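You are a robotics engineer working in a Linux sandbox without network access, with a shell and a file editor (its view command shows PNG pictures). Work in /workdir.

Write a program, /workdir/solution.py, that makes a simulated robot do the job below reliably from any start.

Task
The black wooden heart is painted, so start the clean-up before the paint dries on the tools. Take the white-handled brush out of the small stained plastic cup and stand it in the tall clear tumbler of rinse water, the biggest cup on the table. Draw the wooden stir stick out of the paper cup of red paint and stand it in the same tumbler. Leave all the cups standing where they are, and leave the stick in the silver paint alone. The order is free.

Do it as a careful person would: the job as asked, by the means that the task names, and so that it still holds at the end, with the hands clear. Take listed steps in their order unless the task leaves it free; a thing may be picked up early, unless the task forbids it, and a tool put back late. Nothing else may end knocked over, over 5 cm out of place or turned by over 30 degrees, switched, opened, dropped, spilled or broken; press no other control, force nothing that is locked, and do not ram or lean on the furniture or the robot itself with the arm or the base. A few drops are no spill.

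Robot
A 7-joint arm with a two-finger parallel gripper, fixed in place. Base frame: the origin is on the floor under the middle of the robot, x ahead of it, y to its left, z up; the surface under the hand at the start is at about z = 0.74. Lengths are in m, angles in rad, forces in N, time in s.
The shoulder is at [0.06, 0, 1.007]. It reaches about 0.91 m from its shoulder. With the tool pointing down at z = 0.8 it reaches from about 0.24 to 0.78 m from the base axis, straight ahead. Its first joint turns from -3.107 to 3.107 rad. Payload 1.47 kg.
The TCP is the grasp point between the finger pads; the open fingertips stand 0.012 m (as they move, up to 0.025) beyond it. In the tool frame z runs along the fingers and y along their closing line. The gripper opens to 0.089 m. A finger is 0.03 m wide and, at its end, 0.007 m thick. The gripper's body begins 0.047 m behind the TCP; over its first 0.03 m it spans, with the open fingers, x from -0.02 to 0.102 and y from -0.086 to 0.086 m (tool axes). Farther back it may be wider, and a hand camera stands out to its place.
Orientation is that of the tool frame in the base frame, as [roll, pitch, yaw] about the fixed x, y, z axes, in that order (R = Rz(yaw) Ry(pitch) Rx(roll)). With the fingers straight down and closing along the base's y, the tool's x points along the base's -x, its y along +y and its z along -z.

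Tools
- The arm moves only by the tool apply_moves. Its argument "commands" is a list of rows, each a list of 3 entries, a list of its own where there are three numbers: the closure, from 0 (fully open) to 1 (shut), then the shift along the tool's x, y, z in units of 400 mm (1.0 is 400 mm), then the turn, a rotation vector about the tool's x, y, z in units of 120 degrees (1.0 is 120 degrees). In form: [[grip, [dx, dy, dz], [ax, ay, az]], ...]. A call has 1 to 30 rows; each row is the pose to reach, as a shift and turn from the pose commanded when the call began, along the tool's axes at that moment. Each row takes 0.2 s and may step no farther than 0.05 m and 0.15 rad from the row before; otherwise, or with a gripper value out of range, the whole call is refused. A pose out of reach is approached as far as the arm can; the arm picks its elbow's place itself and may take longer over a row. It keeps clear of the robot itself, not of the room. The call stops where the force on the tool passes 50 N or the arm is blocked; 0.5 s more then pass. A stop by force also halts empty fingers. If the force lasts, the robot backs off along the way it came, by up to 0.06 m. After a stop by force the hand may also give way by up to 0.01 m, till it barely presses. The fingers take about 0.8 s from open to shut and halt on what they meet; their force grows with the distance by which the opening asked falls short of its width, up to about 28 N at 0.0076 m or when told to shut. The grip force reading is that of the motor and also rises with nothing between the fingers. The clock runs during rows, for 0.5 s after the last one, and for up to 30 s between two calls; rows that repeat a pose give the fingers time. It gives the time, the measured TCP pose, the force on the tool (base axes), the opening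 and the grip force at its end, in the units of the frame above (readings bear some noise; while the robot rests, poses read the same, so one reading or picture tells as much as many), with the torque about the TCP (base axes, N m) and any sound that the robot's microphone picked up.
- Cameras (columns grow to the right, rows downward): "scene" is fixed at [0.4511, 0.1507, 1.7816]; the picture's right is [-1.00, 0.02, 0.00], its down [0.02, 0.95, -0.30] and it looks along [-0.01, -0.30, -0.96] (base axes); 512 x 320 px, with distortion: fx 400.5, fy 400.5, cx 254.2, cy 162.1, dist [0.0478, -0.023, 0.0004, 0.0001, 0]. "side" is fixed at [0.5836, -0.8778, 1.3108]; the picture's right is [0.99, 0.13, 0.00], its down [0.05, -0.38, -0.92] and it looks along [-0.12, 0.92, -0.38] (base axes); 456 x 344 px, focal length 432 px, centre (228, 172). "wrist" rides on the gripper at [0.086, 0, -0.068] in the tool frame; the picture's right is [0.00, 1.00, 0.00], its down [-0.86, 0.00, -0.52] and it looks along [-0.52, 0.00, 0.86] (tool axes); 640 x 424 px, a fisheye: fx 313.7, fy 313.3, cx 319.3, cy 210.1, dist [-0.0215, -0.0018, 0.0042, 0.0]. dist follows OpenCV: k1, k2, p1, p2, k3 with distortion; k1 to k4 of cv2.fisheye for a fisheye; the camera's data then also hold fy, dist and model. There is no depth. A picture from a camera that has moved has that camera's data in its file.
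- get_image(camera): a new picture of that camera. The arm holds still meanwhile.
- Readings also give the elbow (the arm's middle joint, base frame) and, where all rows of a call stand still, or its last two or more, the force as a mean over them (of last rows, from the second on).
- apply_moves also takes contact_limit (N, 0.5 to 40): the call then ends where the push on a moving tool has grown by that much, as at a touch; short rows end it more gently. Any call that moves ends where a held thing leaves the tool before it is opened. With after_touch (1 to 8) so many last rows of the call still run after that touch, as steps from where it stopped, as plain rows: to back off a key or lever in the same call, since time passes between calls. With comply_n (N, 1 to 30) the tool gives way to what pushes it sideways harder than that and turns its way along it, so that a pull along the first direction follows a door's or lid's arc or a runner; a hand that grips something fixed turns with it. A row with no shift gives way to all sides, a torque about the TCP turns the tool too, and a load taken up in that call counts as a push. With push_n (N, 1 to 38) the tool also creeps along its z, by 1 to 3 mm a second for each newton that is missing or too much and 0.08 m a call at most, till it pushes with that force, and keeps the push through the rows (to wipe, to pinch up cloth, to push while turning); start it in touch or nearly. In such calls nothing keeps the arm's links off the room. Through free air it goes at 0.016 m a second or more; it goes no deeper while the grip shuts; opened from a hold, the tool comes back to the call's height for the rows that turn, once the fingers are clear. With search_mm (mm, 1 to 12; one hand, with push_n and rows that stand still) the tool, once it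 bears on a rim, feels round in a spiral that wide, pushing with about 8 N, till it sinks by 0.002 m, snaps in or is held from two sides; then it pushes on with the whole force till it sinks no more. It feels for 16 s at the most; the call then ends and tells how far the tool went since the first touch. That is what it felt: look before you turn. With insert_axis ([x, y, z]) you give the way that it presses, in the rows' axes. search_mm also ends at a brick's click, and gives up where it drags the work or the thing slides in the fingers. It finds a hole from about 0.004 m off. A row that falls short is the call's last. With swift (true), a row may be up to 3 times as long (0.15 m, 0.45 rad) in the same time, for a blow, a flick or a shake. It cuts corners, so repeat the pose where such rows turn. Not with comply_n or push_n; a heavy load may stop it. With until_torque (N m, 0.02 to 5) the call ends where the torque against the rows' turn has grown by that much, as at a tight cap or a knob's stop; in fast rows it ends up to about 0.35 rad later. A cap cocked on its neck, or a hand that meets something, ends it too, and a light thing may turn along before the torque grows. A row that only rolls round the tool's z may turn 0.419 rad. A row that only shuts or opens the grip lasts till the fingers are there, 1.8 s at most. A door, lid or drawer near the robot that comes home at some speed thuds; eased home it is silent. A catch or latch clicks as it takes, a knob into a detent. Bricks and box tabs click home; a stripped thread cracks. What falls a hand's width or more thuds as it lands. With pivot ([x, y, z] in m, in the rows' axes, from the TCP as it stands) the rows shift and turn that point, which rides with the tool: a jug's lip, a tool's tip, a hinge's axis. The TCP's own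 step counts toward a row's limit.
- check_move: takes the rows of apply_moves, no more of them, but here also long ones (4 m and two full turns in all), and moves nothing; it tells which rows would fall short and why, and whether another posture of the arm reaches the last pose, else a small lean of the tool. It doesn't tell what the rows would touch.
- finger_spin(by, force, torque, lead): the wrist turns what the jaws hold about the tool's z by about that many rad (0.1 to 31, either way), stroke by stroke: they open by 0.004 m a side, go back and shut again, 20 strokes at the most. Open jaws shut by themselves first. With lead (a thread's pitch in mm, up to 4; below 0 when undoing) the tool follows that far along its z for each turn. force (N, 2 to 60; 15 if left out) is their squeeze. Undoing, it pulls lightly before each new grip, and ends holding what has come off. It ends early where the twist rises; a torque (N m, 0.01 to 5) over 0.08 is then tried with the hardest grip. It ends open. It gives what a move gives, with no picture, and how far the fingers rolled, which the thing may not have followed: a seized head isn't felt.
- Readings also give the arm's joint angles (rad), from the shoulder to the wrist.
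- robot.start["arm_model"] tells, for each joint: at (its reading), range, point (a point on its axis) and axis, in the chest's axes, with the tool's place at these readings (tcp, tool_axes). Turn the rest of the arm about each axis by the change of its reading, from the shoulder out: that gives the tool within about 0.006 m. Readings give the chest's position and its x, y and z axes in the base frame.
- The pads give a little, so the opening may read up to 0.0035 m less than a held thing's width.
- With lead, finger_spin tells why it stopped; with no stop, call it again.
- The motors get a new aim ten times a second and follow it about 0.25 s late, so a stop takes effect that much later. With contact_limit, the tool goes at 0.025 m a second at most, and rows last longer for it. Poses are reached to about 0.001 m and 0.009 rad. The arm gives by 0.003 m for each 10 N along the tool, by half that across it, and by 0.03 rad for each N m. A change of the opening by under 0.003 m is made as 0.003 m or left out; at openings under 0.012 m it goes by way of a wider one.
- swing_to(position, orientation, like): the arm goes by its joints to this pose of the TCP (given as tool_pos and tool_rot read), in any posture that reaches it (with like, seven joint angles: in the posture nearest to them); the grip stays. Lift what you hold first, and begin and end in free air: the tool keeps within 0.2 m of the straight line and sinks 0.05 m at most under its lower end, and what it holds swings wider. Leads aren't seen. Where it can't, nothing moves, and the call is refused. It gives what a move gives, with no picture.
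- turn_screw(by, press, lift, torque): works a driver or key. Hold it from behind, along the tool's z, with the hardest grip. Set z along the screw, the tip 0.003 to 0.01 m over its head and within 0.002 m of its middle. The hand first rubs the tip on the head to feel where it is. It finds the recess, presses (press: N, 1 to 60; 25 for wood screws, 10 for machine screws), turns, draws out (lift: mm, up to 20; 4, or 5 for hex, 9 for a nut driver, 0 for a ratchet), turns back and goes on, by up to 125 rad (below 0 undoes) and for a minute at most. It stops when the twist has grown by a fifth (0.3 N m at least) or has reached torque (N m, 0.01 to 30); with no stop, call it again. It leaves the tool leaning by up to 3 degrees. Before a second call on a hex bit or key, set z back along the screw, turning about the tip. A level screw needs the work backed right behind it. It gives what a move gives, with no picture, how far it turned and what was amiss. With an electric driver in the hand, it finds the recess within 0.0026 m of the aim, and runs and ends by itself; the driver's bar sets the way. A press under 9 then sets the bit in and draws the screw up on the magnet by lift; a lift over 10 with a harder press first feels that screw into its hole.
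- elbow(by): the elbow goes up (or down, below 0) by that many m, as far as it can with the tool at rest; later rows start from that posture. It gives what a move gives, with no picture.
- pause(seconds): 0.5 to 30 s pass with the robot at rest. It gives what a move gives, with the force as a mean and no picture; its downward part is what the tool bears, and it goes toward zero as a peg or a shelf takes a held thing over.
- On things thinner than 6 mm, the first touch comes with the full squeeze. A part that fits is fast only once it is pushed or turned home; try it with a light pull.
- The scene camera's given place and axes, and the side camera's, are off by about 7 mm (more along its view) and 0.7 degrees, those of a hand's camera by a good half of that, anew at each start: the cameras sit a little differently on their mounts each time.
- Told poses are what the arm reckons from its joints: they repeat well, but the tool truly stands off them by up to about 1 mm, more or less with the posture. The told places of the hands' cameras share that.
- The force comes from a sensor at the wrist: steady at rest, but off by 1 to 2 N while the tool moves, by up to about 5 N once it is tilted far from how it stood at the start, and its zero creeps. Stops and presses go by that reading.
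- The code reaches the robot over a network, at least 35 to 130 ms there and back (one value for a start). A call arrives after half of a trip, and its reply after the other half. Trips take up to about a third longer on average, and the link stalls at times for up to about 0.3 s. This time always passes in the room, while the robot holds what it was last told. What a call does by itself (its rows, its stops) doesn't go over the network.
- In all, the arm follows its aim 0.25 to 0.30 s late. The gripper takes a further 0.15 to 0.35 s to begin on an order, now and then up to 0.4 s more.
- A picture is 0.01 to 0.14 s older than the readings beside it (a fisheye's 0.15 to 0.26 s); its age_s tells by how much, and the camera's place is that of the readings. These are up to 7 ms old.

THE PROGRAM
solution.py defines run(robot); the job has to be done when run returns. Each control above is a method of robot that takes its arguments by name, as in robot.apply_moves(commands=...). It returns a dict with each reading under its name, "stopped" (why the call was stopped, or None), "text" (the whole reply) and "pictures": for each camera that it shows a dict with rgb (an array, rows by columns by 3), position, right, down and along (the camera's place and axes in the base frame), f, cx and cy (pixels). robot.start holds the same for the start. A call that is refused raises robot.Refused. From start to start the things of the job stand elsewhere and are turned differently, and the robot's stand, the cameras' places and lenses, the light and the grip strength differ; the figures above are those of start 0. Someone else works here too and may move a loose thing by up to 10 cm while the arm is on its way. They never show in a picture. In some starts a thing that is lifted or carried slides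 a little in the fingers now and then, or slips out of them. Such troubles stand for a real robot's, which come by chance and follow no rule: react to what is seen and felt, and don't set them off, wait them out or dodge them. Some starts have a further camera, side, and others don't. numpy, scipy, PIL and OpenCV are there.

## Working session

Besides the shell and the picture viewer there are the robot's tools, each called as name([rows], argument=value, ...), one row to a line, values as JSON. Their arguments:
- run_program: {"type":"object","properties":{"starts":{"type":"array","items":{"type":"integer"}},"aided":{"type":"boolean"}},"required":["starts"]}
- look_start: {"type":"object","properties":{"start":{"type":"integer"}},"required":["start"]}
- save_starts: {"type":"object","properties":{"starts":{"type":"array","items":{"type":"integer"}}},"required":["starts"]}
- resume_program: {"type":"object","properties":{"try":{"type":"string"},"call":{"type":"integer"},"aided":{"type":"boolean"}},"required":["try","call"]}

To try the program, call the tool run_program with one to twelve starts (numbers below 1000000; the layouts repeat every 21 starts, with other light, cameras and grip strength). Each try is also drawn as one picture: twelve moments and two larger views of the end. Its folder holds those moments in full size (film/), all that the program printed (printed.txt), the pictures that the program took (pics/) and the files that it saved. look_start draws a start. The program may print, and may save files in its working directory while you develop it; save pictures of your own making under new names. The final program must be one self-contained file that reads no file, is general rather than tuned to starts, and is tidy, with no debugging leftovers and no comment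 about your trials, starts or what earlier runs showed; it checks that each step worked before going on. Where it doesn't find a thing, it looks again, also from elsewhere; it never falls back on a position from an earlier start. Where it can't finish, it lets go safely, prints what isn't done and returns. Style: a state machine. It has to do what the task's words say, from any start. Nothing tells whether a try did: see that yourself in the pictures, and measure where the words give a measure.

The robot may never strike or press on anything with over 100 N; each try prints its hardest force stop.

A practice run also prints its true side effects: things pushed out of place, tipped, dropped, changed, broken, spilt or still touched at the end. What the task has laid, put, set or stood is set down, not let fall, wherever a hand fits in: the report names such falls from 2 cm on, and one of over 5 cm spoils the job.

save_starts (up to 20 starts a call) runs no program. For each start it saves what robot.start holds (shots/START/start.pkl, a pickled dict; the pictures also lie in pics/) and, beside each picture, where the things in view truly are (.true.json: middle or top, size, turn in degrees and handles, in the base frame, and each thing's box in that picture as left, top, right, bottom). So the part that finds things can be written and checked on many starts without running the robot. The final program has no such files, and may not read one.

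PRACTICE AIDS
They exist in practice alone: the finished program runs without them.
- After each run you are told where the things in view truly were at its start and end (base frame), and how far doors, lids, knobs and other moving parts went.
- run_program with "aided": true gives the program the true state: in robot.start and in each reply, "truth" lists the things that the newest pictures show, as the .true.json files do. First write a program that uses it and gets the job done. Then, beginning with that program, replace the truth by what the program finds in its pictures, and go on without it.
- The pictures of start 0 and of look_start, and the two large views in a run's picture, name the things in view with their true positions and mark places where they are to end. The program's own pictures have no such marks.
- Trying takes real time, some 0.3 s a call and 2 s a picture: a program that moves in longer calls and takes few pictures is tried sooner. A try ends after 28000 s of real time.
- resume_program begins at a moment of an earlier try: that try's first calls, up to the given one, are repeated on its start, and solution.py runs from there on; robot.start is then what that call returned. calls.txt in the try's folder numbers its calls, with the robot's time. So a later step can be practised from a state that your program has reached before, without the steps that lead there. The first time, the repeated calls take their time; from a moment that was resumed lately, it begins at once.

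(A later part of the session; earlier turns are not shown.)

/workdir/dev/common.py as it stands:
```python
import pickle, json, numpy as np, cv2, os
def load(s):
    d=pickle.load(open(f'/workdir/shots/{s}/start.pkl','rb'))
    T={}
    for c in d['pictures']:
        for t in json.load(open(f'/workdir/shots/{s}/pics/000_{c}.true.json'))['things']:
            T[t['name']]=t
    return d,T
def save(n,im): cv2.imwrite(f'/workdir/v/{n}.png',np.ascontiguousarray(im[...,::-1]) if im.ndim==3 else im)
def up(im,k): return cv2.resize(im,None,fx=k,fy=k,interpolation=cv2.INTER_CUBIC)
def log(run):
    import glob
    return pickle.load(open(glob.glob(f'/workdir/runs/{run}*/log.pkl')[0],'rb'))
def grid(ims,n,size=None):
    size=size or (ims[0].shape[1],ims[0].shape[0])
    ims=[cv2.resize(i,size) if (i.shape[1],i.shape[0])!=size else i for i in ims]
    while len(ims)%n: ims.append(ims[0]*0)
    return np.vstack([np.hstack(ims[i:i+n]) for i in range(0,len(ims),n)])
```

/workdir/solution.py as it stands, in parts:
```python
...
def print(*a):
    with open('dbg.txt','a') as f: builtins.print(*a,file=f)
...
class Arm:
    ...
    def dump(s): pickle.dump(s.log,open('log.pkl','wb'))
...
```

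run_program(starts=[1,3,4,5,6,7,8,10,17,19], aided=true)

```text
start 1: the program ran to its end; ended at 64 s after 60 calls; force stops 0; side effects: none; picture: runs/005_start1/film.png
truly, at the start (base frame, m): art brush middle [0.822, -0.117, 0.814], turned 179.0 degrees; rinse cup middle [0.309, -0.179, 0.795], turned -164.0 degrees; red stir stick middle [0.577, -0.204, 0.791], turned -20.0 degrees; red paint tube middle [0.623, -0.09, 0.83], turned 173.0 degrees; pearl paint flip lid middle [0.557, -0.348, 0.836], turned to -0.0 degrees (shut 0.0, open 150.0); texture paste tube middle [0.68, -0.061, 0.837], turned 169.0 degrees; red paint cup middle [0.585, -0.189, 0.768], turned -6.0 degrees; pearl paint cap middle [0.557, -0.348, 0.824], turned -5.0 degrees
truly, at the end (base frame, m): art brush middle [0.301, -0.191, 0.813], turned 44.0 degrees; rinse cup middle [0.309, -0.179, 0.795], turned -164.0 degrees; red stir stick middle [0.309, -0.182, 0.79], turned -14.0 degrees; pearl paint flip lid middle [0.557, -0.348, 0.836], turned to -0.0 degrees (shut 0.0, open 150.0); pearl paint cap middle [0.557, -0.348, 0.824], turned -5.0 degrees; gold paint flip lid middle [0.532, -0.404, 0.836], turned to -0.0 degrees (shut 0.0, open 150.0); gold paint cap middle [0.532, -0.404, 0.824], turned -1.0 degrees; red paint cup middle [0.584, -0.188, 0.768], turned -4.0 degrees; red paint tube middle [0.623, -0.09, 0.83], turned 173.0 degrees; pearl paint bottle middle [0.557, -0.348, 0.784], turned -5.0 degrees; gold paint bottle middle [0.532, -0.404, 0.784], turned -1.0 degrees
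truly, parts that move: pearl paint flip lid turns from 0 (shut) to 150 (open) degrees: -0 at the start, -0 to -0 on the way, -0 at the end; gold paint flip lid turns from 0 (shut) to 150 (open) degrees: -0 at the start, -0 to -0 on the way, -0 at the end

start 3: the program ran to its end; ended at 57 s after 60 calls; force stops 0; side effects: none; picture: runs/005_start3/film.png
truly, at the start (base frame, m): art brush middle [0.822, -0.067, 0.814], turned 179.0 degrees; rinse cup middle [0.315, -0.122, 0.795], turned -78.0 degrees; red stir stick middle [0.577, -0.154, 0.791], turned -20.0 degrees; gold paint flip lid middle [0.532, -0.354, 0.836], turned to -0.0 degrees (shut 0.0, open 150.0); gold paint cap middle [0.532, -0.354, 0.824], turned -1.0 degrees
truly, at the end (base frame, m): art brush middle [0.305, -0.135, 0.814], turned 57.0 degrees; rinse cup middle [0.315, -0.122, 0.795], turned -78.0 degrees; red stir stick middle [0.315, -0.125, 0.79], turned -14.0 degrees; pearl paint flip lid middle [0.557, -0.298, 0.836], turned to -0.0 degrees (shut 0.0, open 150.0); pearl paint cap middle [0.557, -0.298, 0.824], turned -5.0 degrees; gold paint flip lid middle [0.532, -0.354, 0.836], turned to -0.0 degrees (shut 0.0, open 150.0); gold paint cap middle [0.532, -0.354, 0.824], turned -1.0 degrees; red paint cup middle [0.585, -0.138, 0.768], turned -4.0 degrees; red paint tube middle [0.623, -0.04, 0.83], turned 173.0 degrees; pearl paint bottle middle [0.557, -0.298, 0.784], turned -5.0 degrees; gold paint bottle middle [0.532, -0.354, 0.784], turned -1.0 degrees
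truly, parts that move: gold paint flip lid turns from 0 (shut) to 150 (open) degrees: -0 at the start, -0 to -0 on the way, -0 at the end; pearl paint flip lid turns from 0 (shut) to 150 (open) degrees: -0 at the start, -0 to -0 on the way, -0 at the end

start 4: the program ran to its end; ended at 64 s after 60 calls; force stops 0; side effects: none; picture: runs/005_start4/film.png
truly, at the start (base frame, m): art brush middle [0.822, -0.067, 0.814], turned 179.0 degrees; rinse cup middle [0.229, -0.063, 0.795], turned 163.0 degrees; red stir stick middle [0.577, -0.154, 0.791], turned -20.0 degrees; tote lid middle [0.525, 0.445, 0.886], turned -90.0 degrees; storage tote middle [0.525, 0.445, 0.737], turned -90.0 degrees
truly, at the end (base frame, m): art brush middle [0.22, -0.076, 0.814], turned 65.0 degrees; rinse cup middle [0.229, -0.063, 0.795], turned 163.0 degrees; red stir stick middle [0.229, -0.066, 0.79], turned -14.0 degrees
truly, parts that move: pearl paint flip lid turns from 0 (shut) to 150 (open) degrees: -0 at the start, -0 to -0 on the way, -0 at the end; gold paint flip lid turns from 0 (shut) to 150 (open) degrees: -0 at the start, -0 to -0 on the way, -0 at the end

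start 5: the program ran to its end; ended at 58 s after 60 calls; force stops 0; side effects: none; picture: runs/005_start5/film.png
truly, at the start (base frame, m): art brush middle [0.872, -0.067, 0.814], turned 179.0 degrees; rinse cup middle [0.383, -0.243, 0.795], turned 125.0 degrees; red stir stick middle [0.627, -0.154, 0.791], turned -20.0 degrees; red paint tube middle [0.673, -0.04, 0.83], turned 173.0 degrees; texture paste tube middle [0.73, -0.011, 0.837], turned 169.0 degrees; red paint cup middle [0.635, -0.139, 0.768], turned -6.0 degrees; tube cap middle [0.673, -0.04, 0.751], turned 173.0 degrees
truly, at the end (base frame, m): art brush middle [0.389, -0.262, 0.813], turned 36.0 degrees; rinse cup middle [0.4, -0.252, 0.795], turned 124.0 degrees; red stir stick middle [0.398, -0.255, 0.79], turned -28.0 degrees; gold paint flip lid middle [0.582, -0.354, 0.836], turned to -0.0 degrees (shut 0.0, open 150.0); pearl paint flip lid middle [0.607, -0.298, 0.836], turned to -0.0 degrees (shut 0.0, open 150.0); gold paint cap middle [0.582, -0.354, 0.824], turned -1.0 degrees; pearl paint cap middle [0.607, -0.298, 0.824], turned -5.0 degrees; gold paint bottle middle [0.582, -0.354, 0.784], turned -1.0 degrees; pearl paint bottle middle [0.607, -0.298, 0.784], turned -5.0 degrees; red paint cup middle [0.635, -0.139, 0.768], turned -5.0 degrees
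truly, parts that move: pearl paint flip lid turns from 0 (shut) to 150 (open) degrees: -0 at the start, -0 to -0 on the way, -0 at the end; gold paint flip lid turns from 0 (shut) to 150 (open) degrees: -0 at the start, -0 to -0 on the way, -0 at the end

start 6: the program ran to its end; ended at 63 s after 60 calls; force stops 0; side effects: none; picture: runs/005_start6/film.png
truly, at the start (base frame, m): art brush middle [0.822, -0.017, 0.814], turned 179.0 degrees; rinse cup middle [0.366, -0.083, 0.795], turned -12.0 degrees; red stir stick middle [0.577, -0.104, 0.791], turned -20.0 degrees; pearl paint flip lid middle [0.557, -0.248, 0.836], turned to -0.0 degrees (shut 0.0, open 150.0); pearl paint cap middle [0.557, -0.248, 0.824], turned -5.0 degrees; gold paint flip lid middle [0.532, -0.304, 0.836], turned to -0.0 degrees (shut 0.0, open 150.0); gold paint cap middle [0.532, -0.304, 0.824], turned -1.0 degrees; red paint tube middle [0.623, 0.01, 0.83], turned 173.0 degrees; red paint cup middle [0.585, -0.089, 0.768], turned -6.0 degrees; pearl paint bottle middle [0.557, -0.248, 0.784], turned -5.0 degrees
truly, at the end (base frame, m): art brush middle [0.357, -0.097, 0.814], turned 75.0 degrees; rinse cup middle [0.366, -0.083, 0.795], turned -12.0 degrees; red stir stick middle [0.368, -0.087, 0.79], turned -18.0 degrees; pearl paint flip lid middle [0.557, -0.248, 0.836], turned to -0.0 degrees (shut 0.0, open 150.0); pearl paint cap middle [0.557, -0.248, 0.824], turned -5.0 degrees; gold paint flip lid middle [0.532, -0.304, 0.836], turned to -0.0 degrees (shut 0.0, open 150.0); gold paint cap middle [0.532, -0.304, 0.824], turned -1.0 degrees; red paint cup middle [0.582, -0.086, 0.768], turned 2.0 degrees; red paint tube middle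 [0.623, 0.01, 0.83], turned 173.0 degrees; pearl paint bottle middle [0.557, -0.248, 0.784], turned -5.0 degrees; gold paint bottle middle [0.532, -0.304, 0.784], turned -1.0 degrees; gold paint cup middle [0.647, -0.108, 0.768], turned -10.0 degrees; texture paste tube middle [0.68, 0.039, 0.837], turned 169.0 degrees; tube cap middle [0.623, 0.01, 0.751], turned 173.0 degrees
truly, parts that move: pearl paint flip lid turns from 0 (shut) to 150 (open) degrees: -0 at the start, -0 to -0 on the way, -0 at the end; gold paint flip lid turns from 0 (shut) to 150 (open) degrees: -0 at the start, -0 to -0 on the way, -0 at the end

start 7: the program ran to its end; ended at 58 s after 60 calls; force stops 0; side effects: none; picture: runs/005_start7/film.png
truly, at the start (base frame, m): art brush middle [0.822, -0.067, 0.814], turned 179.0 degrees; rinse cup middle [0.374, -0.069, 0.795], turned 3.0 degrees; red stir stick middle [0.577, -0.154, 0.791], turned -20.0 degrees; gold paint flip lid middle [0.532, -0.354, 0.836], turned to -0.0 degrees (shut 0.0, open 150.0); gold paint cap middle [0.532, -0.354, 0.824], turned -1.0 degrees; pearl paint flip lid middle [0.557, -0.298, 0.836], turned to -0.0 degrees (shut 0.0, open 150.0); pearl paint cap middle [0.557, -0.298, 0.824], turned -5.0 degrees; gold paint bottle middle [0.532, -0.354, 0.784], turned -1.0 degrees; pearl paint bottle middle [0.557, -0.298, 0.784], turned -5.0 degrees
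truly, at the end (base frame, m): art brush middle [0.368, -0.083, 0.813], turned 46.0 degrees; rinse cup middle [0.374, -0.069, 0.795], turned 3.0 degrees; red stir stick middle [0.378, -0.073, 0.79], turned -17.0 degrees; red paint tube middle [0.623, -0.04, 0.83], turned 173.0 degrees; pearl paint flip lid middle [0.557, -0.298, 0.836], turned to -0.0 degrees (shut 0.0, open 150.0); pearl paint cap middle [0.557, -0.298, 0.824], turned -5.0 degrees; red paint cup middle [0.582, -0.136, 0.768], turned 2.0 degrees; gold paint flip lid middle [0.532, -0.354, 0.836], turned to -0.0 degrees (shut 0.0, open 150.0); gold paint cap middle [0.532, -0.354, 0.824], turned -1.0 degrees; texture paste tube middle [0.68, -0.011, 0.837], turned 169.0 degrees; pearl paint bottle middle [0.557, -0.298, 0.784], turned -5.0 degrees; tube cap middle [0.623, -0.04, 0.751], turned 173.0 degrees; gold paint cup middle [0.647, -0.158, 0.768], turned -10.0 degrees; gold paint bottle middle [0.532, -0.354, 0.784], turned -1.0 degrees
truly, parts that move: gold paint flip lid turns from 0 (shut) to 150 (open) degrees: -0 at the start, -0 to -0 on the way, -0 at the end; pearl paint flip lid turns from 0 (shut) to 150 (open) degrees: -0 at the start, -0 to -0 on the way, -0 at the end

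start 8: the program ran to its end; ended at 58 s after 60 calls; force stops 0; side effects: none; picture: runs/005_start8/film.png
truly, at the start (base frame, m): art brush middle [0.872, -0.017, 0.814], turned 179.0 degrees; rinse cup middle [0.399, -0.092, 0.795], turned -33.0 degrees; red stir stick middle [0.627, -0.104, 0.791], turned -20.0 degrees; pearl paint flip lid middle [0.607, -0.248, 0.836], turned to -0.0 degrees (shut 0.0, open 150.0); pearl paint cap middle [0.607, -0.248, 0.824], turned -5.0 degrees; gold paint flip lid middle [0.582, -0.304, 0.836], turned to -0.0 degrees (shut 0.0, open 150.0); gold paint cap middle [0.582, -0.304, 0.824], turned -1.0 degrees
truly, at the end (base frame, m): art brush middle [0.396, -0.105, 0.813], turned 63.0 degrees; rinse cup middle [0.399, -0.092, 0.795], turned -33.0 degrees; red stir stick middle [0.402, -0.096, 0.79], turned -11.0 degrees; pearl paint flip lid middle [0.607, -0.248, 0.836], turned to -0.0 degrees (shut 0.0, open 150.0); pearl paint cap middle [0.607, -0.248, 0.824], turned -5.0 degrees; gold paint flip lid middle [0.582, -0.304, 0.836], turned to -0.0 degrees (shut 0.0, open 150.0); gold paint cap middle [0.582, -0.304, 0.824], turned -1.0 degrees; pearl paint bottle middle [0.607, -0.248, 0.784], turned -5.0 degrees; red paint cup middle [0.635, -0.088, 0.768], turned -5.0 degrees; red paint tube middle [0.673, 0.01, 0.83], turned 173.0 degrees; gold paint bottle middle [0.582, -0.304, 0.784], turned -1.0 degrees; gold paint cup middle [0.697, -0.108, 0.768], turned -10.0 degrees
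truly, parts that move: pearl paint flip lid turns from 0 (shut) to 150 (open) degrees: -0 at the start, -0 to -0 on the way, -0 at the end; gold paint flip lid turns from 0 (shut) to 150 (open) degrees: -0 at the start, -0 to -0 on the way, -0 at the end

start 10: the program ran to its end; ended at 58 s after 60 calls; force stops 0; side effects: none; picture: runs/005_start10/film.png
truly, at the start (base frame, m): art brush middle [0.872, -0.067, 0.814], turned 179.0 degrees; rinse cup middle [0.48, -0.072, 0.795], turned -118.0 degrees; red stir stick middle [0.627, -0.154, 0.791], turned -20.0 degrees
truly, at the end (base frame, m): art brush middle [0.473, -0.085, 0.813], turned 70.0 degrees; rinse cup middle [0.48, -0.072, 0.795], turned -118.0 degrees; red stir stick middle [0.482, -0.075, 0.79], turned -6.0 degrees; red paint tube middle [0.673, -0.04, 0.83], turned 173.0 degrees; pearl paint flip lid middle [0.607, -0.298, 0.836], turned to -0.0 degrees (shut 0.0, open 150.0); red paint cup middle [0.633, -0.137, 0.768], turned -1.0 degrees; pearl paint cap middle [0.607, -0.298, 0.824], turned -5.0 degrees; texture paste tube middle [0.73, -0.011, 0.837], turned 169.0 degrees; gold paint flip lid middle [0.582, -0.354, 0.836], turned to -0.0 degrees (shut 0.0, open 150.0); gold paint cap middle [0.582, -0.354, 0.824], turned -1.0 degrees; tube cap middle [0.673, -0.04, 0.751], turned 173.0 degrees; pearl paint bottle middle [0.607, -0.298, 0.784], turned -5.0 degrees; gold paint cup middle [0.697, -0.158, 0.768], turned -10.0 degrees; gold paint bottle middle [0.582, -0.354, 0.784], turned -1.0 degrees; tube cap middle [0.73, -0.011, 0.754], turned 169.0 degrees; silver stir stick middle [0.782, -0.096, 0.791], turned 87.0 degrees
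truly, parts that move: pearl paint flip lid turns from 0 (shut) to 150 (open) degrees: -0 at the start, -0 to -0 on the way, -0 at the end; gold paint flip lid turns from 0 (shut) to 150 (open) degrees: -0 at the start, -0 to -0 on the way, -0 at the end

start 17: the program ran to its end; ended at 64 s after 60 calls; force stops 0; side effects: water jar was pushed out of place; picture: runs/005_start17/film.png
truly, at the start (base frame, m): art brush middle [0.822, -0.117, 0.814], turned 179.0 degrees; rinse cup middle [0.408, -0.625, 0.795], turned -163.0 degrees; red stir stick middle [0.577, -0.204, 0.791], turned -20.0 degrees; red paint tube middle [0.623, -0.09, 0.83], turned 173.0 degrees; texture paste tube middle [0.68, -0.061, 0.837], turned 169.0 degrees; red paint cup middle [0.585, -0.189, 0.768], turned -6.0 degrees
truly, at the end (base frame, m): art brush middle [0.357, -0.654, 0.744], turned -59.0 degrees; rinse cup middle [0.382, -0.693, 0.795], turned -148.0 degrees; red stir stick middle [0.471, -0.621, 0.745], turned 118.0 degrees; craft brush middle [0.448, -0.878, 0.744], turned 180.0 degrees; gold paint flip lid middle [0.532, -0.404, 0.836], turned to -0.0 degrees (shut 0.0, open 150.0); gold paint cap middle [0.532, -0.404, 0.824], turned -1.0 degrees; gold paint bottle middle [0.532, -0.404, 0.784], turned -1.0 degrees; pearl paint flip lid middle [0.557, -0.348, 0.836], turned to -0.0 degrees (shut 0.0, open 150.0); pearl paint cap middle [0.557, -0.348, 0.824], turned -5.0 degrees; pearl paint bottle middle [0.557, -0.348, 0.784], turned -5.0 degrees; sponge middle [0.495, -0.975, 0.756]; portion cup middle [0.694, -0.421, 0.766], turned 161.0 degrees; sanding block middle [0.595, -0.975, 0.755], turned -86.0 degrees; painted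 heart middle [0.747, -0.507, 0.795], turned -90.0 degrees; small heart middle [0.737, -0.848, 0.743], turned 10.0 degrees
truly, parts that move: pearl paint flip lid turns from 0 (shut) to 150 (open) degrees: -0 at the start, -0 to -0 on the way, -0 at the end; gold paint flip lid turns from 0 (shut) to 150 (open) degrees: -0 at the start, -0 to -0 on the way, -0 at the end

start 19: the program ran to its end; ended at 59 s after 60 calls; force stops 0; side effects: none; picture: runs/005_start19/film.png
truly, at the start (base frame, m): art brush middle [0.822, -0.117, 0.814], turned 179.0 degrees; rinse cup middle [0.417, -0.539, 0.795], turned 153.0 degrees; red stir stick middle [0.577, -0.204, 0.791], turned -20.0 degrees; red paint tube middle [0.623, -0.09, 0.83], turned 173.0 degrees; texture paste tube middle [0.68, -0.061, 0.837], turned 169.0 degrees
truly, at the end (base frame, m): art brush middle [0.402, -0.544, 0.814], turned 13.0 degrees; rinse cup middle [0.417, -0.539, 0.795], turned 153.0 degrees; red stir stick middle [0.415, -0.541, 0.79], turned -23.0 degrees; gold paint flip lid middle [0.532, -0.404, 0.836], turned to -0.0 degrees (shut 0.0, open 150.0); gold paint cap middle [0.532, -0.404, 0.824], turned -1.0 degrees; pearl paint flip lid middle [0.557, -0.348, 0.836], turned to -0.0 degrees (shut 0.0, open 150.0); pearl paint cap middle [0.557, -0.348, 0.824], turned -5.0 degrees; gold paint bottle middle [0.532, -0.404, 0.784], turned -1.0 degrees; pearl paint bottle middle [0.557, -0.348, 0.784], turned -5.0 degrees; portion cup middle [0.691, -0.549, 0.766], turned 157.0 degrees; portion cup middle [0.694, -0.42, 0.766], turned 161.0 degrees
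truly, parts that move: pearl paint flip lid turns from 0 (shut) to 150 (open) degrees: -0 at the start, -0 to -0 on the way, -0 at the end; gold paint flip lid turns from 0 (shut) to 150 (open) degrees: -0 at the start, -0 to -0 on the way, -0 at the end
```

```bash
cd /workdir; python3 - <<'E'
import re,glob
for s in (1,3,4,5,6,7,8,10,19):
    L=[l for l in open(f'runs/005_start{s}/dbg.txt') if 'in tool' in l]
    out=[]
    for l in L:
        tag=l.split()[0]
        if tag in('held','out','up','over','in'):
            v=[float(x) for x in re.search(r'in tool \[(.*?)\]',l).group(1).split()]
            out.append(f"{tag[0]}:{v[0]*1e3:.0f},{v[2]*1e3:.0f}")
    print(s,' '.join(out))
E
grep -v '^go' runs/005_start5/dbg.txt | cut -c1-170 | head -8;  cut -c1-200 runs/005_start17/dbg.txt | sed -n 1,32p
```

```text
1 h:11,44 o:10,44 u:10,44 o:10,44 i:10,43 h:-36,50 o:-36,51 u:-35,51 o:-35,50 i:-35,50
3 h:10,44 o:9,43 u:10,44 o:10,43 i:10,44 h:-36,50 o:-35,50 u:-36,50 o:-36,50 i:-35,50
4 h:11,44 o:10,45 u:9,47 o:9,48 i:9,48 h:-35,50 o:-35,50 u:-36,49 o:-37,49 i:-37,49
5 h:11,40 o:10,40 u:10,40 o:10,40 i:10,42 h:-36,51 o:-35,51 u:-37,50 o:-37,50 i:-39,49
6 h:11,44 o:11,44 u:12,44 o:10,43 i:10,43 h:-35,51 o:-34,52 u:-34,51 o:-36,51 i:-35,51
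7 h:10,44 o:11,43 u:11,43 o:10,42 i:10,43 h:-36,51 o:-35,51 u:-35,50 o:-35,51 i:-36,51
8 h:11,44 o:10,44 u:11,43 o:11,44 i:11,44 h:-36,51 o:-36,51 u:-35,50 o:-36,51 i:-35,51
10 h:9,44 o:10,43 u:10,43 o:11,43 i:10,43 h:-36,51 o:-36,51 u:-36,51 o:-36,51 i:-35,51
19 h:9,44 o:10,44 u:10,44 o:9,44 i:10,44 h:-35,51 o:-35,51 u:-35,51 o:-34,52 i:-34,51
   survey 2.4 red stir stick [0.627, -0.154, 0.791] -20.0 36 [0.744, 0.838] in tool [-0.0187 -0.1959  0.2968] cup [0.383, -0.243, 0.795]
   pre 9.3 red stir stick [0.627, -0.154, 0.791] -20.0 36 [0.744, 0.838] in tool [ 0.0057 -0.0018  0.1165] cup [0.382, -0.244, 0.794]
grip 1.0 0.0097 28.1 None
   held 13.8 red stir stick [0.627, -0.154, 0.791] -19.0 35 [0.744, 0.838] in tool [0.0107 0.0006 0.0403] cup [0.4, -0.252, 0.795]
   out 15.8 red stir stick [0.611, -0.197, 0.865] -19.0 35 [0.818, 0.912] in tool [0.0101 0.0001 0.0399] cup [0.4, -0.252, 0.795]
   up 17.1 red stir stick [0.611, -0.196, 0.967] -19.0 35 [0.92, 1.015] in tool [0.01   0.0003 0.0403] cup [0.4, -0.252, 0.795]
   mid 18.4 red stir stick [0.506, -0.225, 0.962] -20.0 23 [0.909, 1.015] in tool [0.0104 0.0008 0.0397] cup [0.4, -0.252, 0.795]
   over 19.7 red stir stick [0.4, -0.255, 0.96] -19.0 12 [0.904, 1.016] in tool [0.0097 0.0001 0.0402] cup [0.4, -0.252, 0.795]
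go [ 0.5  -0.12  1.1 ] err [-0.0479  0.0411  0.0127] 0.684 None [2.297, -1.613, -0.426, 1.71, -1.37, 2.704, -3.063] 0.0889 [-0.1, 0.1, 0.1] []
   survey 2.4 red stir stick [0.577, -0.204, 0.791] -20.0 36 [0.744, 0.838] in tool [ 0.0186 -0.176   0.3216] cup [0.408, -0.625, 0.795]
go [ 0.564 -0.24   1.015] err [-0.0005 -0.0012  0.0007] 0.004 None [2.065, -1.796, -0.524, 1.388, -1.686, 2.323, -0.963] 0.0402 [-0.3, -0.6, -0.6] []
go [ 0.56  -0.251  0.883] err [-0.0004  0.0005  0.    ] 0.004 None [1.775, -1.963, -0.911, 1.613, -1.609, 2.028, -1.044] 0.0402 [-0.2, -0.9, -0.3] []
   pre 9.0 red stir stick [0.577, -0.204, 0.791] -20.0 36 [0.744, 0.838] in tool [0.0104 0.0004 0.1036] cup [0.408, -0.625, 0.795]
go [ 0.56  -0.251  0.883] err [ 0.0001  0.0002 -0.0005] 0.003 None [1.766, -1.951, -0.929, 1.606, -1.592, 2.012, -1.045] 0.0402 [-0.8, -0.4, -0.2] []
go [ 0.568 -0.229  0.827] err [-0.0001 -0.0012  0.0005] 0.005 None [1.641, -1.861, -1.229, 1.679, -1.475, 1.747, -1.045] 0.0402 [-0.4, -1.0, -0.8] []
grip 1.0 0.0097 23.6 None
   held 13.3 red stir stick [0.577, -0.204, 0.791] -19.0 36 [0.744, 0.838] in tool [ 0.0107 -0.0001  0.0441] cup [0.408, -0.625, 0.795]
go [ 0.553 -0.27   0.898] err [ 0.0004  0.0002 -0.0002] 0.002 None [1.611, -1.641, -1.229, 1.566, -1.271, 1.754, -1.114] 0.0097 [-0.5, -0.8, -0.5] []
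   out 15.3 red stir stick [0.562, -0.245, 0.862] -19.0 36 [0.815, 0.908] in tool [ 0.0107 -0.0003  0.0434] cup [0.408, -0.625, 0.795]
go [ 0.553 -0.27   1.   ] err [ 0.0002 -0.0001  0.0001] 0.003 None [1.7, -1.47, -1.115, 1.386, -1.154, 1.883, -1.098] 0.0097 [-0.4, -0.9, -0.9] []
   up 16.9 red stir stick [0.563, -0.245, 0.962] -19.0 35 [0.915, 1.009] in tool [0.0101 0.0004 0.0455] cup [0.408, -0.625, 0.795]
go [ 0.479 -0.453  1.   ] err [-0.0012 -0.0004  0.    ] 0.005 None [1.677, -1.319, -1.218, 0.979, -1.33, 2.004, -1.562] 0.0097 [0.3, 0.0, 0.0] []
   mid 18.7 red stir stick [0.484, -0.437, 0.957] -19.0 24 [0.905, 1.01] in tool [0.0089 0.0004 0.0457] cup [0.408, -0.625, 0.795]
go [ 0.404 -0.636  1.   ] err [0.0368 0.0959 0.0008] 0.1 None [2.019, -1.199, -1.433, 0.265, -1.503, 2.007, -2.016] 0.0097 [-0.1, -0.3, -0.4] []
   over 20.5 red stir stick [0.446, -0.527, 0.956] -19.0 18 [0.901, 1.01] in tool [0.0096 0.0002 0.046 ] cup [0.408, -0.625, 0.795]
go [ 0.404 -0.636  0.969] err [0.0345 0.0924 0.0292] 0.1 None [1.981, -1.208, -1.424, 0.318, -1.492, 2.0, -2.0] 0.0097 [0.0, -0.2, -0.1] []
go [ 0.404 -0.636  0.869] err [0.0043 0.0162 0.0212] 0.012 None [1.895, -1.398, -1.374, 0.368, -1.681, 1.796, -2.096] 0.0097 [0.1, 0.4, 0.3] []
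   in 24.5 red stir stick [0.412, -0.611, 0.845] -19.0 14 [0.789, 0.9] in tool [ 0.0094 -0.      0.0454] cup [0.397, -0.653, 0.795]
go [ 0.404 -0.636  0.834] err [0.0025 0.013  0.0413] 0.008 stopped in row 7: the force on the tool changed by as much as was asked; the commanded pose now lies on the row's line, as far along as the t
   down 26.8 red stir stick [0.411, -0.614, 0.829] -19.0 13 [0.774, 0.885] in tool [0.0099 0.0008 0.0466] cup [0.394, -0.659, 0.795]
grip 0.75 0.0222 0.0 None
go [ 0.407 -0.623  0.976] err [-0.0008  0.0005 -0.09  ] 0.009 None [1.869, -1.407, -1.389, 0.408, -1.667, 1.785, -2.08] 0.0222 [-0.1, 0.1, -0.1] []
   end 29.6 red stir stick [0.471, -0.621, 0.745] 167.0 90 [0.74, 0.75] in tool [0.0236 0.0593 0.1412] cup [0.393, -0.658, 0.795]
go [ 0.406 -0.622  0.986] err [-0.0015  0.0015 -0.0886] 0.009 None [1.916, -1.386, -1.37, 0.328, -1.695, 1.803, -2.114] 0.0222 [0.0, -0.2, 0.4] []
go [ 0.806 -0.074  1.049] err [ 0.0012 -0.0021 -0.    ] 0.007 None [2.409, -1.299, -1.356, 1.306, -2.084, 1.56, 0.37] 0.0398 [1.7, 0.7, 3.0] []
go [ 0.789 -0.061  0.911] err [ 0.0002  0.0015 -0.0001] 0.006 None [2.292, -1.475, -1.485, 1.578, -2.232, 1.482, 0.567] 0.0398 [1.5, 0.7, 3.3] []
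   pre 38.2 art brush [0.822, -0.117, 0.814] 179.0 30 [0.743, 0.885] in tool [-0.0366  0.0018  0.111 ] cup [0.393, -0.658, 0.795]
go [ 0.789 -0.061  0.911] err [-0.0005 -0.0001  0.0002] 0.006 None [2.286, -1.475, -1.485, 1.581, -2.231, 1.482, 0.567] 0.0398 [1.6, 0.5, 3.0] []
go [ 0.823 -0.086  0.868] err [0.0002 0.0001 0.0004] 0.006 None [2.36, -1.531, -1.553, 1.398, -2.285, 1.368, 0.524] 0.0398 [1.4, 0.6, 3.6] []
grip 1.0 0.007 23.6 None
```

View /workdir/runs/005_start17/film.png

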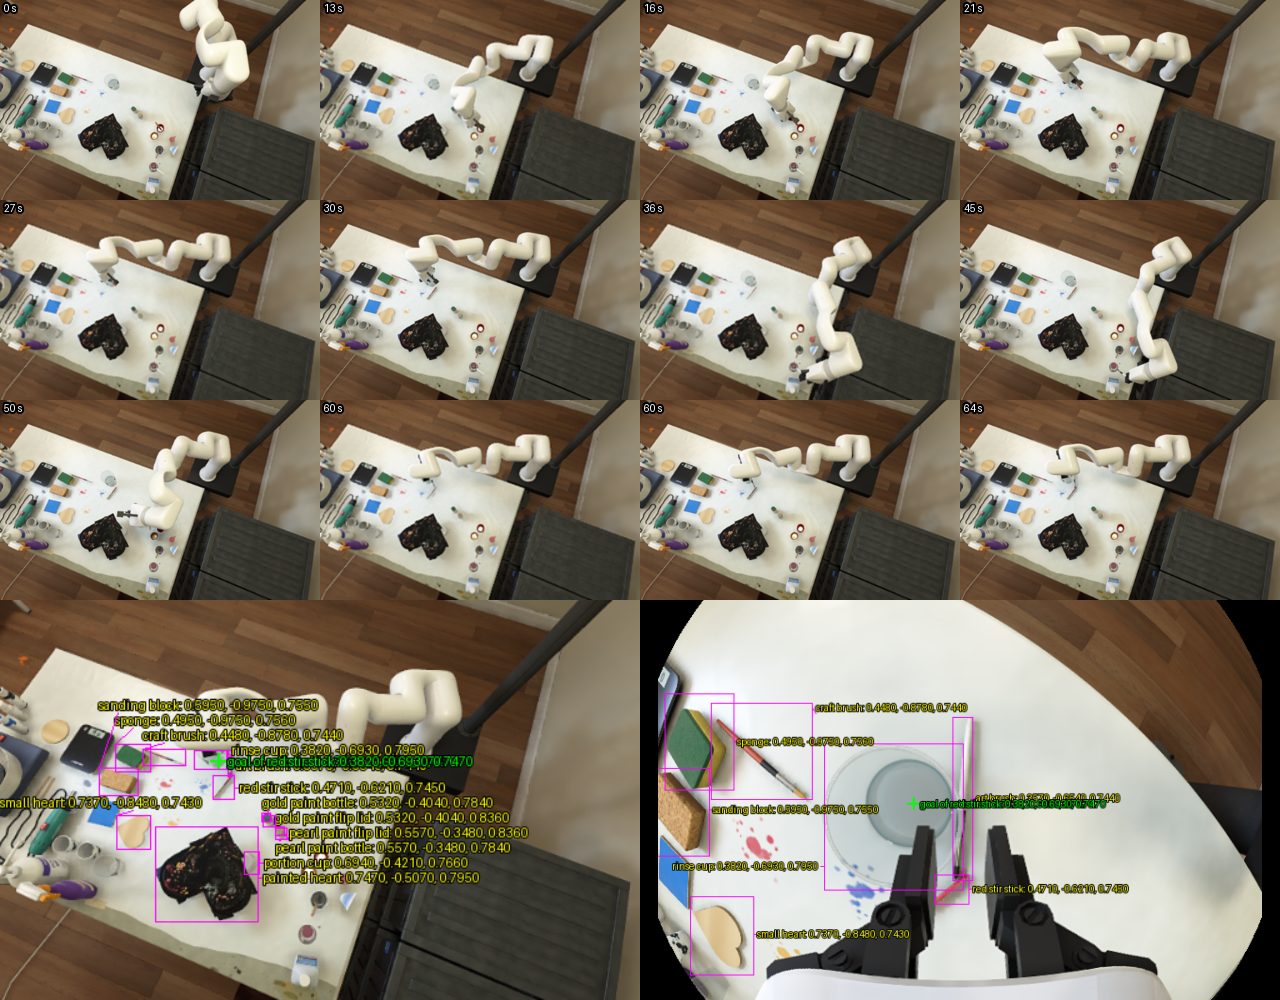

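```bash
cd /workdir/dev; cat > c.py <<'E'
from common import *
for s in range(40):
    d,T=load(s)
    print(s,d['joint angles'],np.round(d['tool_rot'],2),d['elbow'][2],d['chest position'][2], d['arm_model']['point'][0])
d,T=load(17); print(d['arm_model'])
E
python3 c.py; cd ..; python3 -c "
import pickle,sys
sys.path.insert(0,'dev')
from common import *
L=log('005_start17'); 
for l in L[-1:]:
  print([t for t in (l['truth']['things'] if isinstance(l['truth'],dict) else l['truth']) if 'stick' in t['name'] or 'art' in t['name']])
"
```

```text
0 [-0.374, 0.014, -0.087, 1.477, 0.002, 1.649, 2.681] [3.14 0.   3.14] 1.299 1.0069 [0.06, 0.0, 0.0]
1 [-1.609, -0.852, 0.721, 1.967, 0.541, 1.841, 2.215] [ 3.14  0.   -3.14] 1.2301 1.0069 [0.06, 0.0, 0.0]
2 [-0.995, -0.239, -0.007, 1.768, -0.002, 1.613, 2.142] [-3.14  0.   -3.14] 1.3038 1.007 [0.06, 0.0, 0.0]
3 [-1.084, -0.192, -0.03, 1.728, -0.005, 1.606, 2.028] [-3.14  0.   -3.14] 1.3051 1.0068 [0.06, 0.0, 0.0]
4 [0.651, -0.051, 0.009, 1.784, 0.0, 1.408, -2.482] [-3.14  0.   -3.14] 1.302 1.0071 [0.06, 0.0, 0.0]
5 [1.318, -0.843, -0.777, 2.169, -0.552, 1.637, -2.442] [3.14 0.   3.14] 1.23 1.0069 [0.06, 0.0, 0.0]
6 [-1.581, -0.782, 0.737, 1.904, 0.513, 1.838, 2.278] [ 3.14 -0.   -3.14] 1.242 1.0069 [0.06, 0.0, 0.0]
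7 [-1.051, -0.159, -0.005, 1.902, 0.002, 1.396, 2.084] [3.14 0.   3.14] 1.3049 1.0069 [0.06, 0.0, 0.0]
8 [-1.581, -0.721, 0.75, 1.899, 0.48, 1.785, 2.283] [ 3.14  0.   -3.14] 1.253 1.007 [0.06, 0.0, 0.0]
9 [1.778, -0.974, -0.944, 1.719, -0.815, 1.979, -2.421] [ 3.14 -0.    3.14] 1.197 1.007 [0.06, 0.0, 0.0]
10 [1.435, -0.681, -0.691, 1.908, -0.422, 1.773, -2.368] [-3.14  0.   -3.14] 1.2599 1.0069 [0.06, 0.0, 0.0]
11 [-0.902, -0.396, -0.028, 1.868, -0.012, 1.669, 2.211] [3.14 0.   3.14] 1.298 1.0071 [0.06, 0.0, 0.0]
12 [-1.033, -0.469, 0.003, 1.946, 0.002, 1.665, 2.112] [-3.14  0.    3.14] 1.2921 1.0069 [0.06, 0.0, 0.0]
13 [1.428, -1.021, -0.822, 2.138, -0.693, 1.78, -2.396] [-3.14  0.   -3.14] 1.1911 1.007 [0.06, 0.0, 0.0]
14 [1.442, -0.78, -0.834, 2.063, -0.552, 1.651, -2.412] [-3.14  0.    3.14] 1.24 1.007 [0.06, 0.0, 0.0]
15 [-0.944, -0.014, -0.01, 1.733, 0.0, 1.421, 2.189] [-3.14  0.    3.14] 1.3012 1.007 [0.06, 0.0, 0.0]
16 [-0.613, -0.218, -0.047, 1.941, -0.01, 1.419, 2.484] [-3.14  0.    3.14] 1.304 1.0071 [0.06, 0.0, 0.0]
17 [1.244, -0.834, -0.756, 1.97, -0.55, 1.81, -2.604] [-3.14 -0.    3.14] 1.232 1.007 [0.06, 0.0, 0.0]
18 [-0.679, -0.272, 0.253, 1.777, 0.066, 1.628, 2.712] [ 3.14  0.   -3.14] 1.3029 1.0073 [0.06, 0.0, 0.0]
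19 [1.496, -0.881, -0.759, 1.902, -0.593, 1.897, -2.405] [ 3.14  0.   -3.14] 1.223 1.007 [0.06, 0.0, 0.0]
20 [0.918, -0.431, -0.229, 1.901, -0.096, 1.662, -2.44] [3.14 0.   3.14] 1.295 1.0071 [0.06, 0.0, 0.0]
21 [-1.009, -0.389, 0.0, 1.906, 0.0, 1.625, 2.133] [-3.14  0.   -3.14] 1.2979 1.007 [0.06, 0.0, 0.0]
22 [-0.59, -0.293, -0.183, 1.756, -0.056, 1.677, 2.368] [-3.14 -0.   -3.14] 1.3019 1.007 [0.06, 0.0, 0.0]
23 [1.546, -0.565, -0.995, 1.876, -0.466, 1.599, -2.52] [-3.14 -0.    3.14] 1.2699 1.0072 [0.06, 0.0, 0.0]
24 [-1.075, 0.052, -0.003, 1.676, 0.0, 1.412, 2.061] [-3.14  0.   -3.14] 1.2967 1.0069 [0.06, 0.0, 0.0]
25 [-0.609, -0.517, 0.274, 2.183, 0.134, 1.461, 2.756] [-3.14 -0.   -3.14] 1.2869 1.0067 [0.06, 0.0, 0.0]
26 [1.138, -0.895, -0.798, 2.157, -0.597, 1.677, -2.649] [ 3.14  0.   -3.14] 1.2191 1.0071 [0.06, 0.0, 0.0]
27 [0.571, -0.089, -0.003, 1.655, 0.0, 1.576, -2.574] [-3.14  0.    3.14] 1.3039 1.007 [0.06, 0.0, 0.0]
28 [1.264, -0.51, -0.583, 1.92, -0.272, 1.655, -2.423] [-3.14  0.    3.14] 1.2841 1.007 [0.06, 0.0, 0.0]
29 [1.408, -0.759, -0.73, 1.923, -0.49, 1.805, -2.431] [3.14 0.   3.14] 1.2461 1.0072 [0.06, 0.0, 0.0]
30 [1.41, -0.705, -0.948, 1.96, -0.557, 1.632, -2.585] [-3.14  0.    3.14] 1.25 1.0068 [0.06, 0.0, 0.0]
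31 [1.536, -0.742, -0.778, 1.815, -0.517, 1.864, -2.396] [-3.14  0.    3.14] 1.248 1.0068 [0.06, 0.0, 0.0]
32 [-0.579, -0.25, -0.216, 1.738, -0.054, 1.648, 2.349] [-3.14  0.    3.14] 1.304 1.0071 [0.06, 0.0, 0.0]
33 [-0.817, -0.237, 0.349, 1.915, 0.08, 1.45, 2.655] [-3.14  0.    3.14] 1.303 1.0069 [0.06, 0.0, 0.0]
34 [1.531, -0.684, -0.689, 1.998, -0.414, 1.689, -2.232] [3.14 0.   3.14] 1.26 1.007 [0.06, 0.0, 0.0]
35 [-0.6, -0.496, 0.267, 2.061, 0.127, 1.562, 2.777] [3.14 0.   3.14] 1.289 1.007 [0.06, 0.0, 0.0]
36 [-0.929, -0.19, 0.494, 1.714, 0.091, 1.595, 2.704] [-3.14  0.    3.14] 1.303 1.0071 [0.06, 0.0, 0.0]
37 [-0.86, -0.522, 0.003, 2.239, 0.002, 1.426, 2.283] [-3.14  0.   -3.14] 1.2869 1.0071 [0.06, 0.0, 0.0]
38 [-0.482, 0.021, -0.079, 1.426, 0.002, 1.693, 2.581] [-3.14  0.   -3.14] 1.299 1.0071 [0.06, 0.0, 0.0]
39 [-1.457, -0.942, 0.555, 2.0, 0.478, 1.963, 2.229] [ 3.14 -0.    3.14] 1.2151 1.0069 [0.06, 0.0, 0.0]
{'at': [1.24355, -0.83462, -0.75555, 1.971, -0.5496, 1.80956, -2.6049], 'range': [[-3.05433, 3.05433], [-2.02458, 2.05949], [-3.05433, 3.05433], [-0.05236, 3.15905], [-3.05433, 3.05433], [-1.65806, 3.10669], [-3.05433, 3.05433]], 'point': [[0.06, 0.0, 0.0], [0.06, 0.0, 0.0], [-0.0098, -0.2056, 0.1967], [0.0326, -0.1929, 0.2251], [0.326, -0.0655, 0.3698], [0.326, -0.0655, 0.3698], [0.3912, -0.0267, 0.2727]], 'axis': [[0.0, 0.0, 1.0], [-0.947, 0.3214, 0.0], [-0.2382, -0.7017, 0.6715], [-0.5413, 0.6699, 0.5081], [0.8355, 0.4967, 0.2352], [-0.5111, 0.8595, 0.0006], [-0.0015, -0.0002, -1.0]], 'slides': [False, False, False, False, False, False, False], 'tcp': [0.391, -0.0267, 0.1229], 'tool_axes': [[-1.0, 0.0002, 0.0015], [0.0002, 1.0, -0.0002], [-0.0015, -0.0002, -1.0]]}
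[{'name': 'art brush', 'centre': [0.357, -0.654, 0.744], 'size': [0.008, 0.008, 0.16], 'yaw': -59.0, 'tilt': 90, 'foot_top_z': [0.738, 0.75]}, {'name': 'red stir stick', 'centre': [0.471, -0.621, 0.745], 'size': [0.01, 0.002, 0.114], 'yaw': 118.0, 'tilt': 90, 'foot_top_z': [0.74, 0.75]}, {'name': 'painted heart', 'centre': [0.747, -0.507, 0.795], 'size': [0.343, 0.282, 0.007], 'yaw': -90.0, 'tilt': 0, 'foot_top_z': [0.792, 0.799]}, {'name': 'small heart', 'centre': [0.737, -0.848, 0.743], 'size': [0.119, 0.109, 0.006], 'yaw': 10.0, 'tilt': 0, 'foot_top_z': [0.74, 0.746]}]
```

```bash
cd /workdir; mkdir -p src; cat > src/10_geom.py <<'E'
import cv2
import numpy as np
from scipy import ndimage, optimize
from scipy.spatial.transform import Rotation

TABLE = 0.74
UP = np.array([0.0, 0.0, 1.0])
OPEN_WIDTH = 0.089
CAMERA_IN_TOOL = np.array([0.086, 0.0, -0.068])
CAMERA_LEAN = np.arctan2(0.52, 0.86)


def unit(v):
    v = np.asarray(v, float)
    return v / np.maximum(np.linalg.norm(v, axis=-1, keepdims=True), 1e-12)


def turn(axis, angle):
    return Rotation.from_rotvec(np.asarray(axis, float) * angle).as_matrix()


def frame(z, x_hint):
    """Rotation matrix with the given z axis and its x axis as near to x_hint as can be."""
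    z = unit(z)
    x = unit(x_hint - z * np.dot(x_hint, z))
    return np.column_stack([x, np.cross(z, x), z])


def heading(angle):
    return np.stack([np.cos(angle), np.sin(angle), np.zeros_like(angle)], -1)


def angle_between(rot_a, rot_b):
    return np.arccos(np.clip((np.sum(rot_a * rot_b) - 1) / 2, -1, 1))


def camera_pose(eye, target):
    """Tool pose that puts the wrist camera at eye, aimed at target, on the hand's far side."""
    rot = frame(np.subtract(target, eye), unit(np.multiply(eye, [1, 1, 0]))) @ turn([0, 1, 0], CAMERA_LEAN)
    return eye - rot @ CAMERA_IN_TOOL, rot


class Kinematics:
    """The arm's chain, built from the model that the robot gives of itself."""

    def __init__(self, start):
        model = start["arm_model"]
        chest, axes = np.array(start["chest position"]), np.array(start["chest axes"]).T
        self.at = np.array(model["at"])
        self.low, self.high = np.array(model["range"]).T
        self.points = np.array(model["point"]) @ axes.T + chest
        self.axes = unit(np.array(model["axis"]) @ axes.T)
        self.tcp = axes @ model["tcp"] + chest
        self.tool = Rotation.from_matrix(axes @ np.array(model["tool_axes"]).T).as_matrix()

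    def forward(self, q):
        """TCP position and rotation, and each joint's point and axis."""
        steps = Rotation.from_rotvec(self.axes * (q - self.at)[:, None]).as_matrix()
        rot, shift, points, axes = np.eye(3), np.zeros(3), [], []
        for point, axis, step in zip(self.points, self.axes, steps):
            points.append(rot @ point + shift)
            axes.append(rot @ axis)
            rot = rot @ step
            shift = points[-1] - rot @ point
        return rot @ self.tcp + shift, rot @ self.tool, np.array(points), np.array(axes)

    def solve(self, pos, rot, q, margin=0.08):
        """Joint angles for a pose, reached from q with the elbow drawn upward; None if out of reach."""
        q = np.array(q, float)
        for _ in range(40):
            p, r, points, axes = self.forward(q)
            error = np.r_[pos - p, 0.3 * Rotation.from_matrix(rot @ r.T).as_rotvec()]
            if np.linalg.norm(error) < 5e-4:
                return q
            jacobian = np.vstack([np.cross(axes, p - points).T, 0.3 * axes.T])
            inverse = jacobian.T @ np.linalg.inv(jacobian @ jacobian.T + 2e-4 * np.eye(6))
            pull = np.array([0, 0, -2 * min(np.linalg.norm(error), 0.1) * q[2], 0, 0, 0, 0])
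            step = inverse @ error + pull - inverse @ (jacobian @ pull)
            q = np.clip(q + step / max(1, np.abs(step).max() / 0.4), self.low + margin, self.high - margin)
        return None

    def posture(self, pos, rot):
        """An upright posture for a pose, well inside the joints' ranges; None if there is none."""
        wrist = pos - 0.25 * rot[:, 2]
        q = np.array([np.arctan2(wrist[1], wrist[0] - self.points[0][0]), 0, 0, 1.8, 0, 1.2, 0])
        twist = self.forward(q)[1].T @ rot
        q[6] = np.clip(np.arctan2(twist[1, 0] - twist[0, 1], twist[0, 0] + twist[1, 1]), -2.7, 2.7)
        return self.solve(pos, rot, q, margin=0.2)
E
cat > src/20_arm.py <<'E'
class Arm:
    """Moves of the tool in the base frame, each checked against the readings."""

    def __init__(self, robot):
        self.robot = robot
        self.reading = robot.start
        self.kin = Kinematics(robot.start)
        self.closure = 1 - self.width / OPEN_WIDTH

    pos = property(lambda self: np.array(self.reading["tool_pos"], float))
    rot = property(lambda self: Rotation.from_euler("xyz", self.reading["tool_rot"]).as_matrix())
    joints = property(lambda self: np.array(self.reading["joint angles"], float))
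    width = property(lambda self: self.reading["grip_width"])

    def row(self, pos, rot):
        shift = self.rot.T @ (pos - self.pos) / 0.4
        spin = Rotation.from_matrix(self.rot.T @ rot).as_rotvec() / np.radians(120)
        return [float(np.clip(self.closure, 0, 1)), shift.tolist(), spin.tolist()]

    def is_at(self, pos, rot):
        return np.linalg.norm(self.pos - pos) < 0.005 and angle_between(self.rot, rot) < 0.04

    def move(self, poses, step=0.04, **options):
        """Go through the poses in straight lines; True if the last one is reached."""
        path = between((self.pos, self.rot), poses, step, 0.12)
        for first in range(0, len(path), 30):
            part = path[first:first + 30]
            self.reading = self.robot.apply_moves(commands=[self.row(*pose) for pose in part], **options)
            if self.reading["stopped"] or not self.is_at(*part[-1]):
                return False
        return True

    def can_move(self, poses):
        reply = self.robot.check_move(commands=[self.row(*pose) for pose in poses])
        return "would fall short" not in reply

    def swing(self, pos, rot, like=None):
        """Go by the joints through free air into an upright posture; True if the pose is reached."""
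        like = self.kin.posture(pos, rot) if like is None else like
        if like is None:
            return False
        try:
            self.reading = self.robot.swing_to(position=np.asarray(pos).tolist(), like=like.tolist(),
                                               orientation=Rotation.from_matrix(rot).as_euler("xyz").tolist())
        except self.robot.Refused:
            return False
        return self.is_at(pos, rot)

    def set_opening(self, width):
        self.closure = 1 - width / OPEN_WIDTH
        self.reading = self.robot.apply_moves(commands=[self.row(self.pos, self.rot)] * 2)


def between(start, poses, step, turn_step):
    """The way from start through the poses, cut into short steps."""
    path, (p0, r0) = [], start
    for p1, r1 in poses:
        spin = Rotation.from_matrix(r0.T @ r1).as_rotvec()
        n = int(max(1, np.ceil(np.linalg.norm(p1 - p0) / step), np.ceil(np.linalg.norm(spin) / turn_step)))
        path += [(p0 + (p1 - p0) * k / n, r0 @ turn(spin, k / n)) for k in range(1, n + 1)]
        p0, r0 = p1, r1
    return path
E
cat > dev/collect.py <<'E'
import pickle, builtins
def print(*a):
    with open('dbg.txt','a') as f: builtins.print(*a,file=f)
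def run(robot):
    a=Arm(robot); LOG=[]
    tr=lambda r: r['truth']['things'] if isinstance(r['truth'],dict) else r['truth']
    T={t['name']:t for t in tr(robot.start)}
    def pic(tag,c='wrist'):
        r=robot.get_image(camera=c); p=dict(r['pictures'][c]); p.update(truth=tr(r),tool=(a.pos,a.rot),tag=tag,cam=c,grip=a.width); LOG.append(p)
        T.update({t['name']:t for t in tr(r)})
    def look(eye,tg,tag,swing=False):
        p,R=camera_pose(np.array(eye,float),np.array(tg,float))
        if swing: ok=a.swing(p,R)
        else:
            c=robot.check_move(commands=[a.row(p,R)]); print(c['text'])
            ok=a.move([(p,R)])
        print(tag,ok,a.reading['time_s'],np.round(a.pos,3),a.joints,np.round(a.kin.posture(p,R),2) if a.kin.posture(p,R) is not None else None,np.round(a.kin.forward(a.joints)[0]-a.pos,4))
        pic(tag)
    look([0.45,0,1.22],[0.42,0,0.74],'survey',True)
    look([0.72,0.12,1.2],[0.7,0.05,0.74],'survey')
    look([0.72,-0.2,1.2],[0.7,-0.13,0.74],'survey')
    look([0.45,-0.35,1.22],[0.42,-0.35,0.74],'survey')
    for n in ('red stir stick','art brush','rinse cup'):
        c=np.array(T[n]['centre']); r=unit(c*[1,1,0]); t=np.cross(UP,r)
        for dr,dt in ((0.03,0.0),(-0.05,0.1),(-0.05,-0.1))[:2 if n=='rinse cup' else 3]:
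            if n=='rinse cup': dr+=0.08
            e=c+dr*r+dt*t; e[2]=1.09
            look(e,c,n)
    pickle.dump(LOG,open('log.pkl','wb'))
E
cat src/10_geom.py src/20_arm.py dev/collect.py > solution.py
```

```text
(no output)
```

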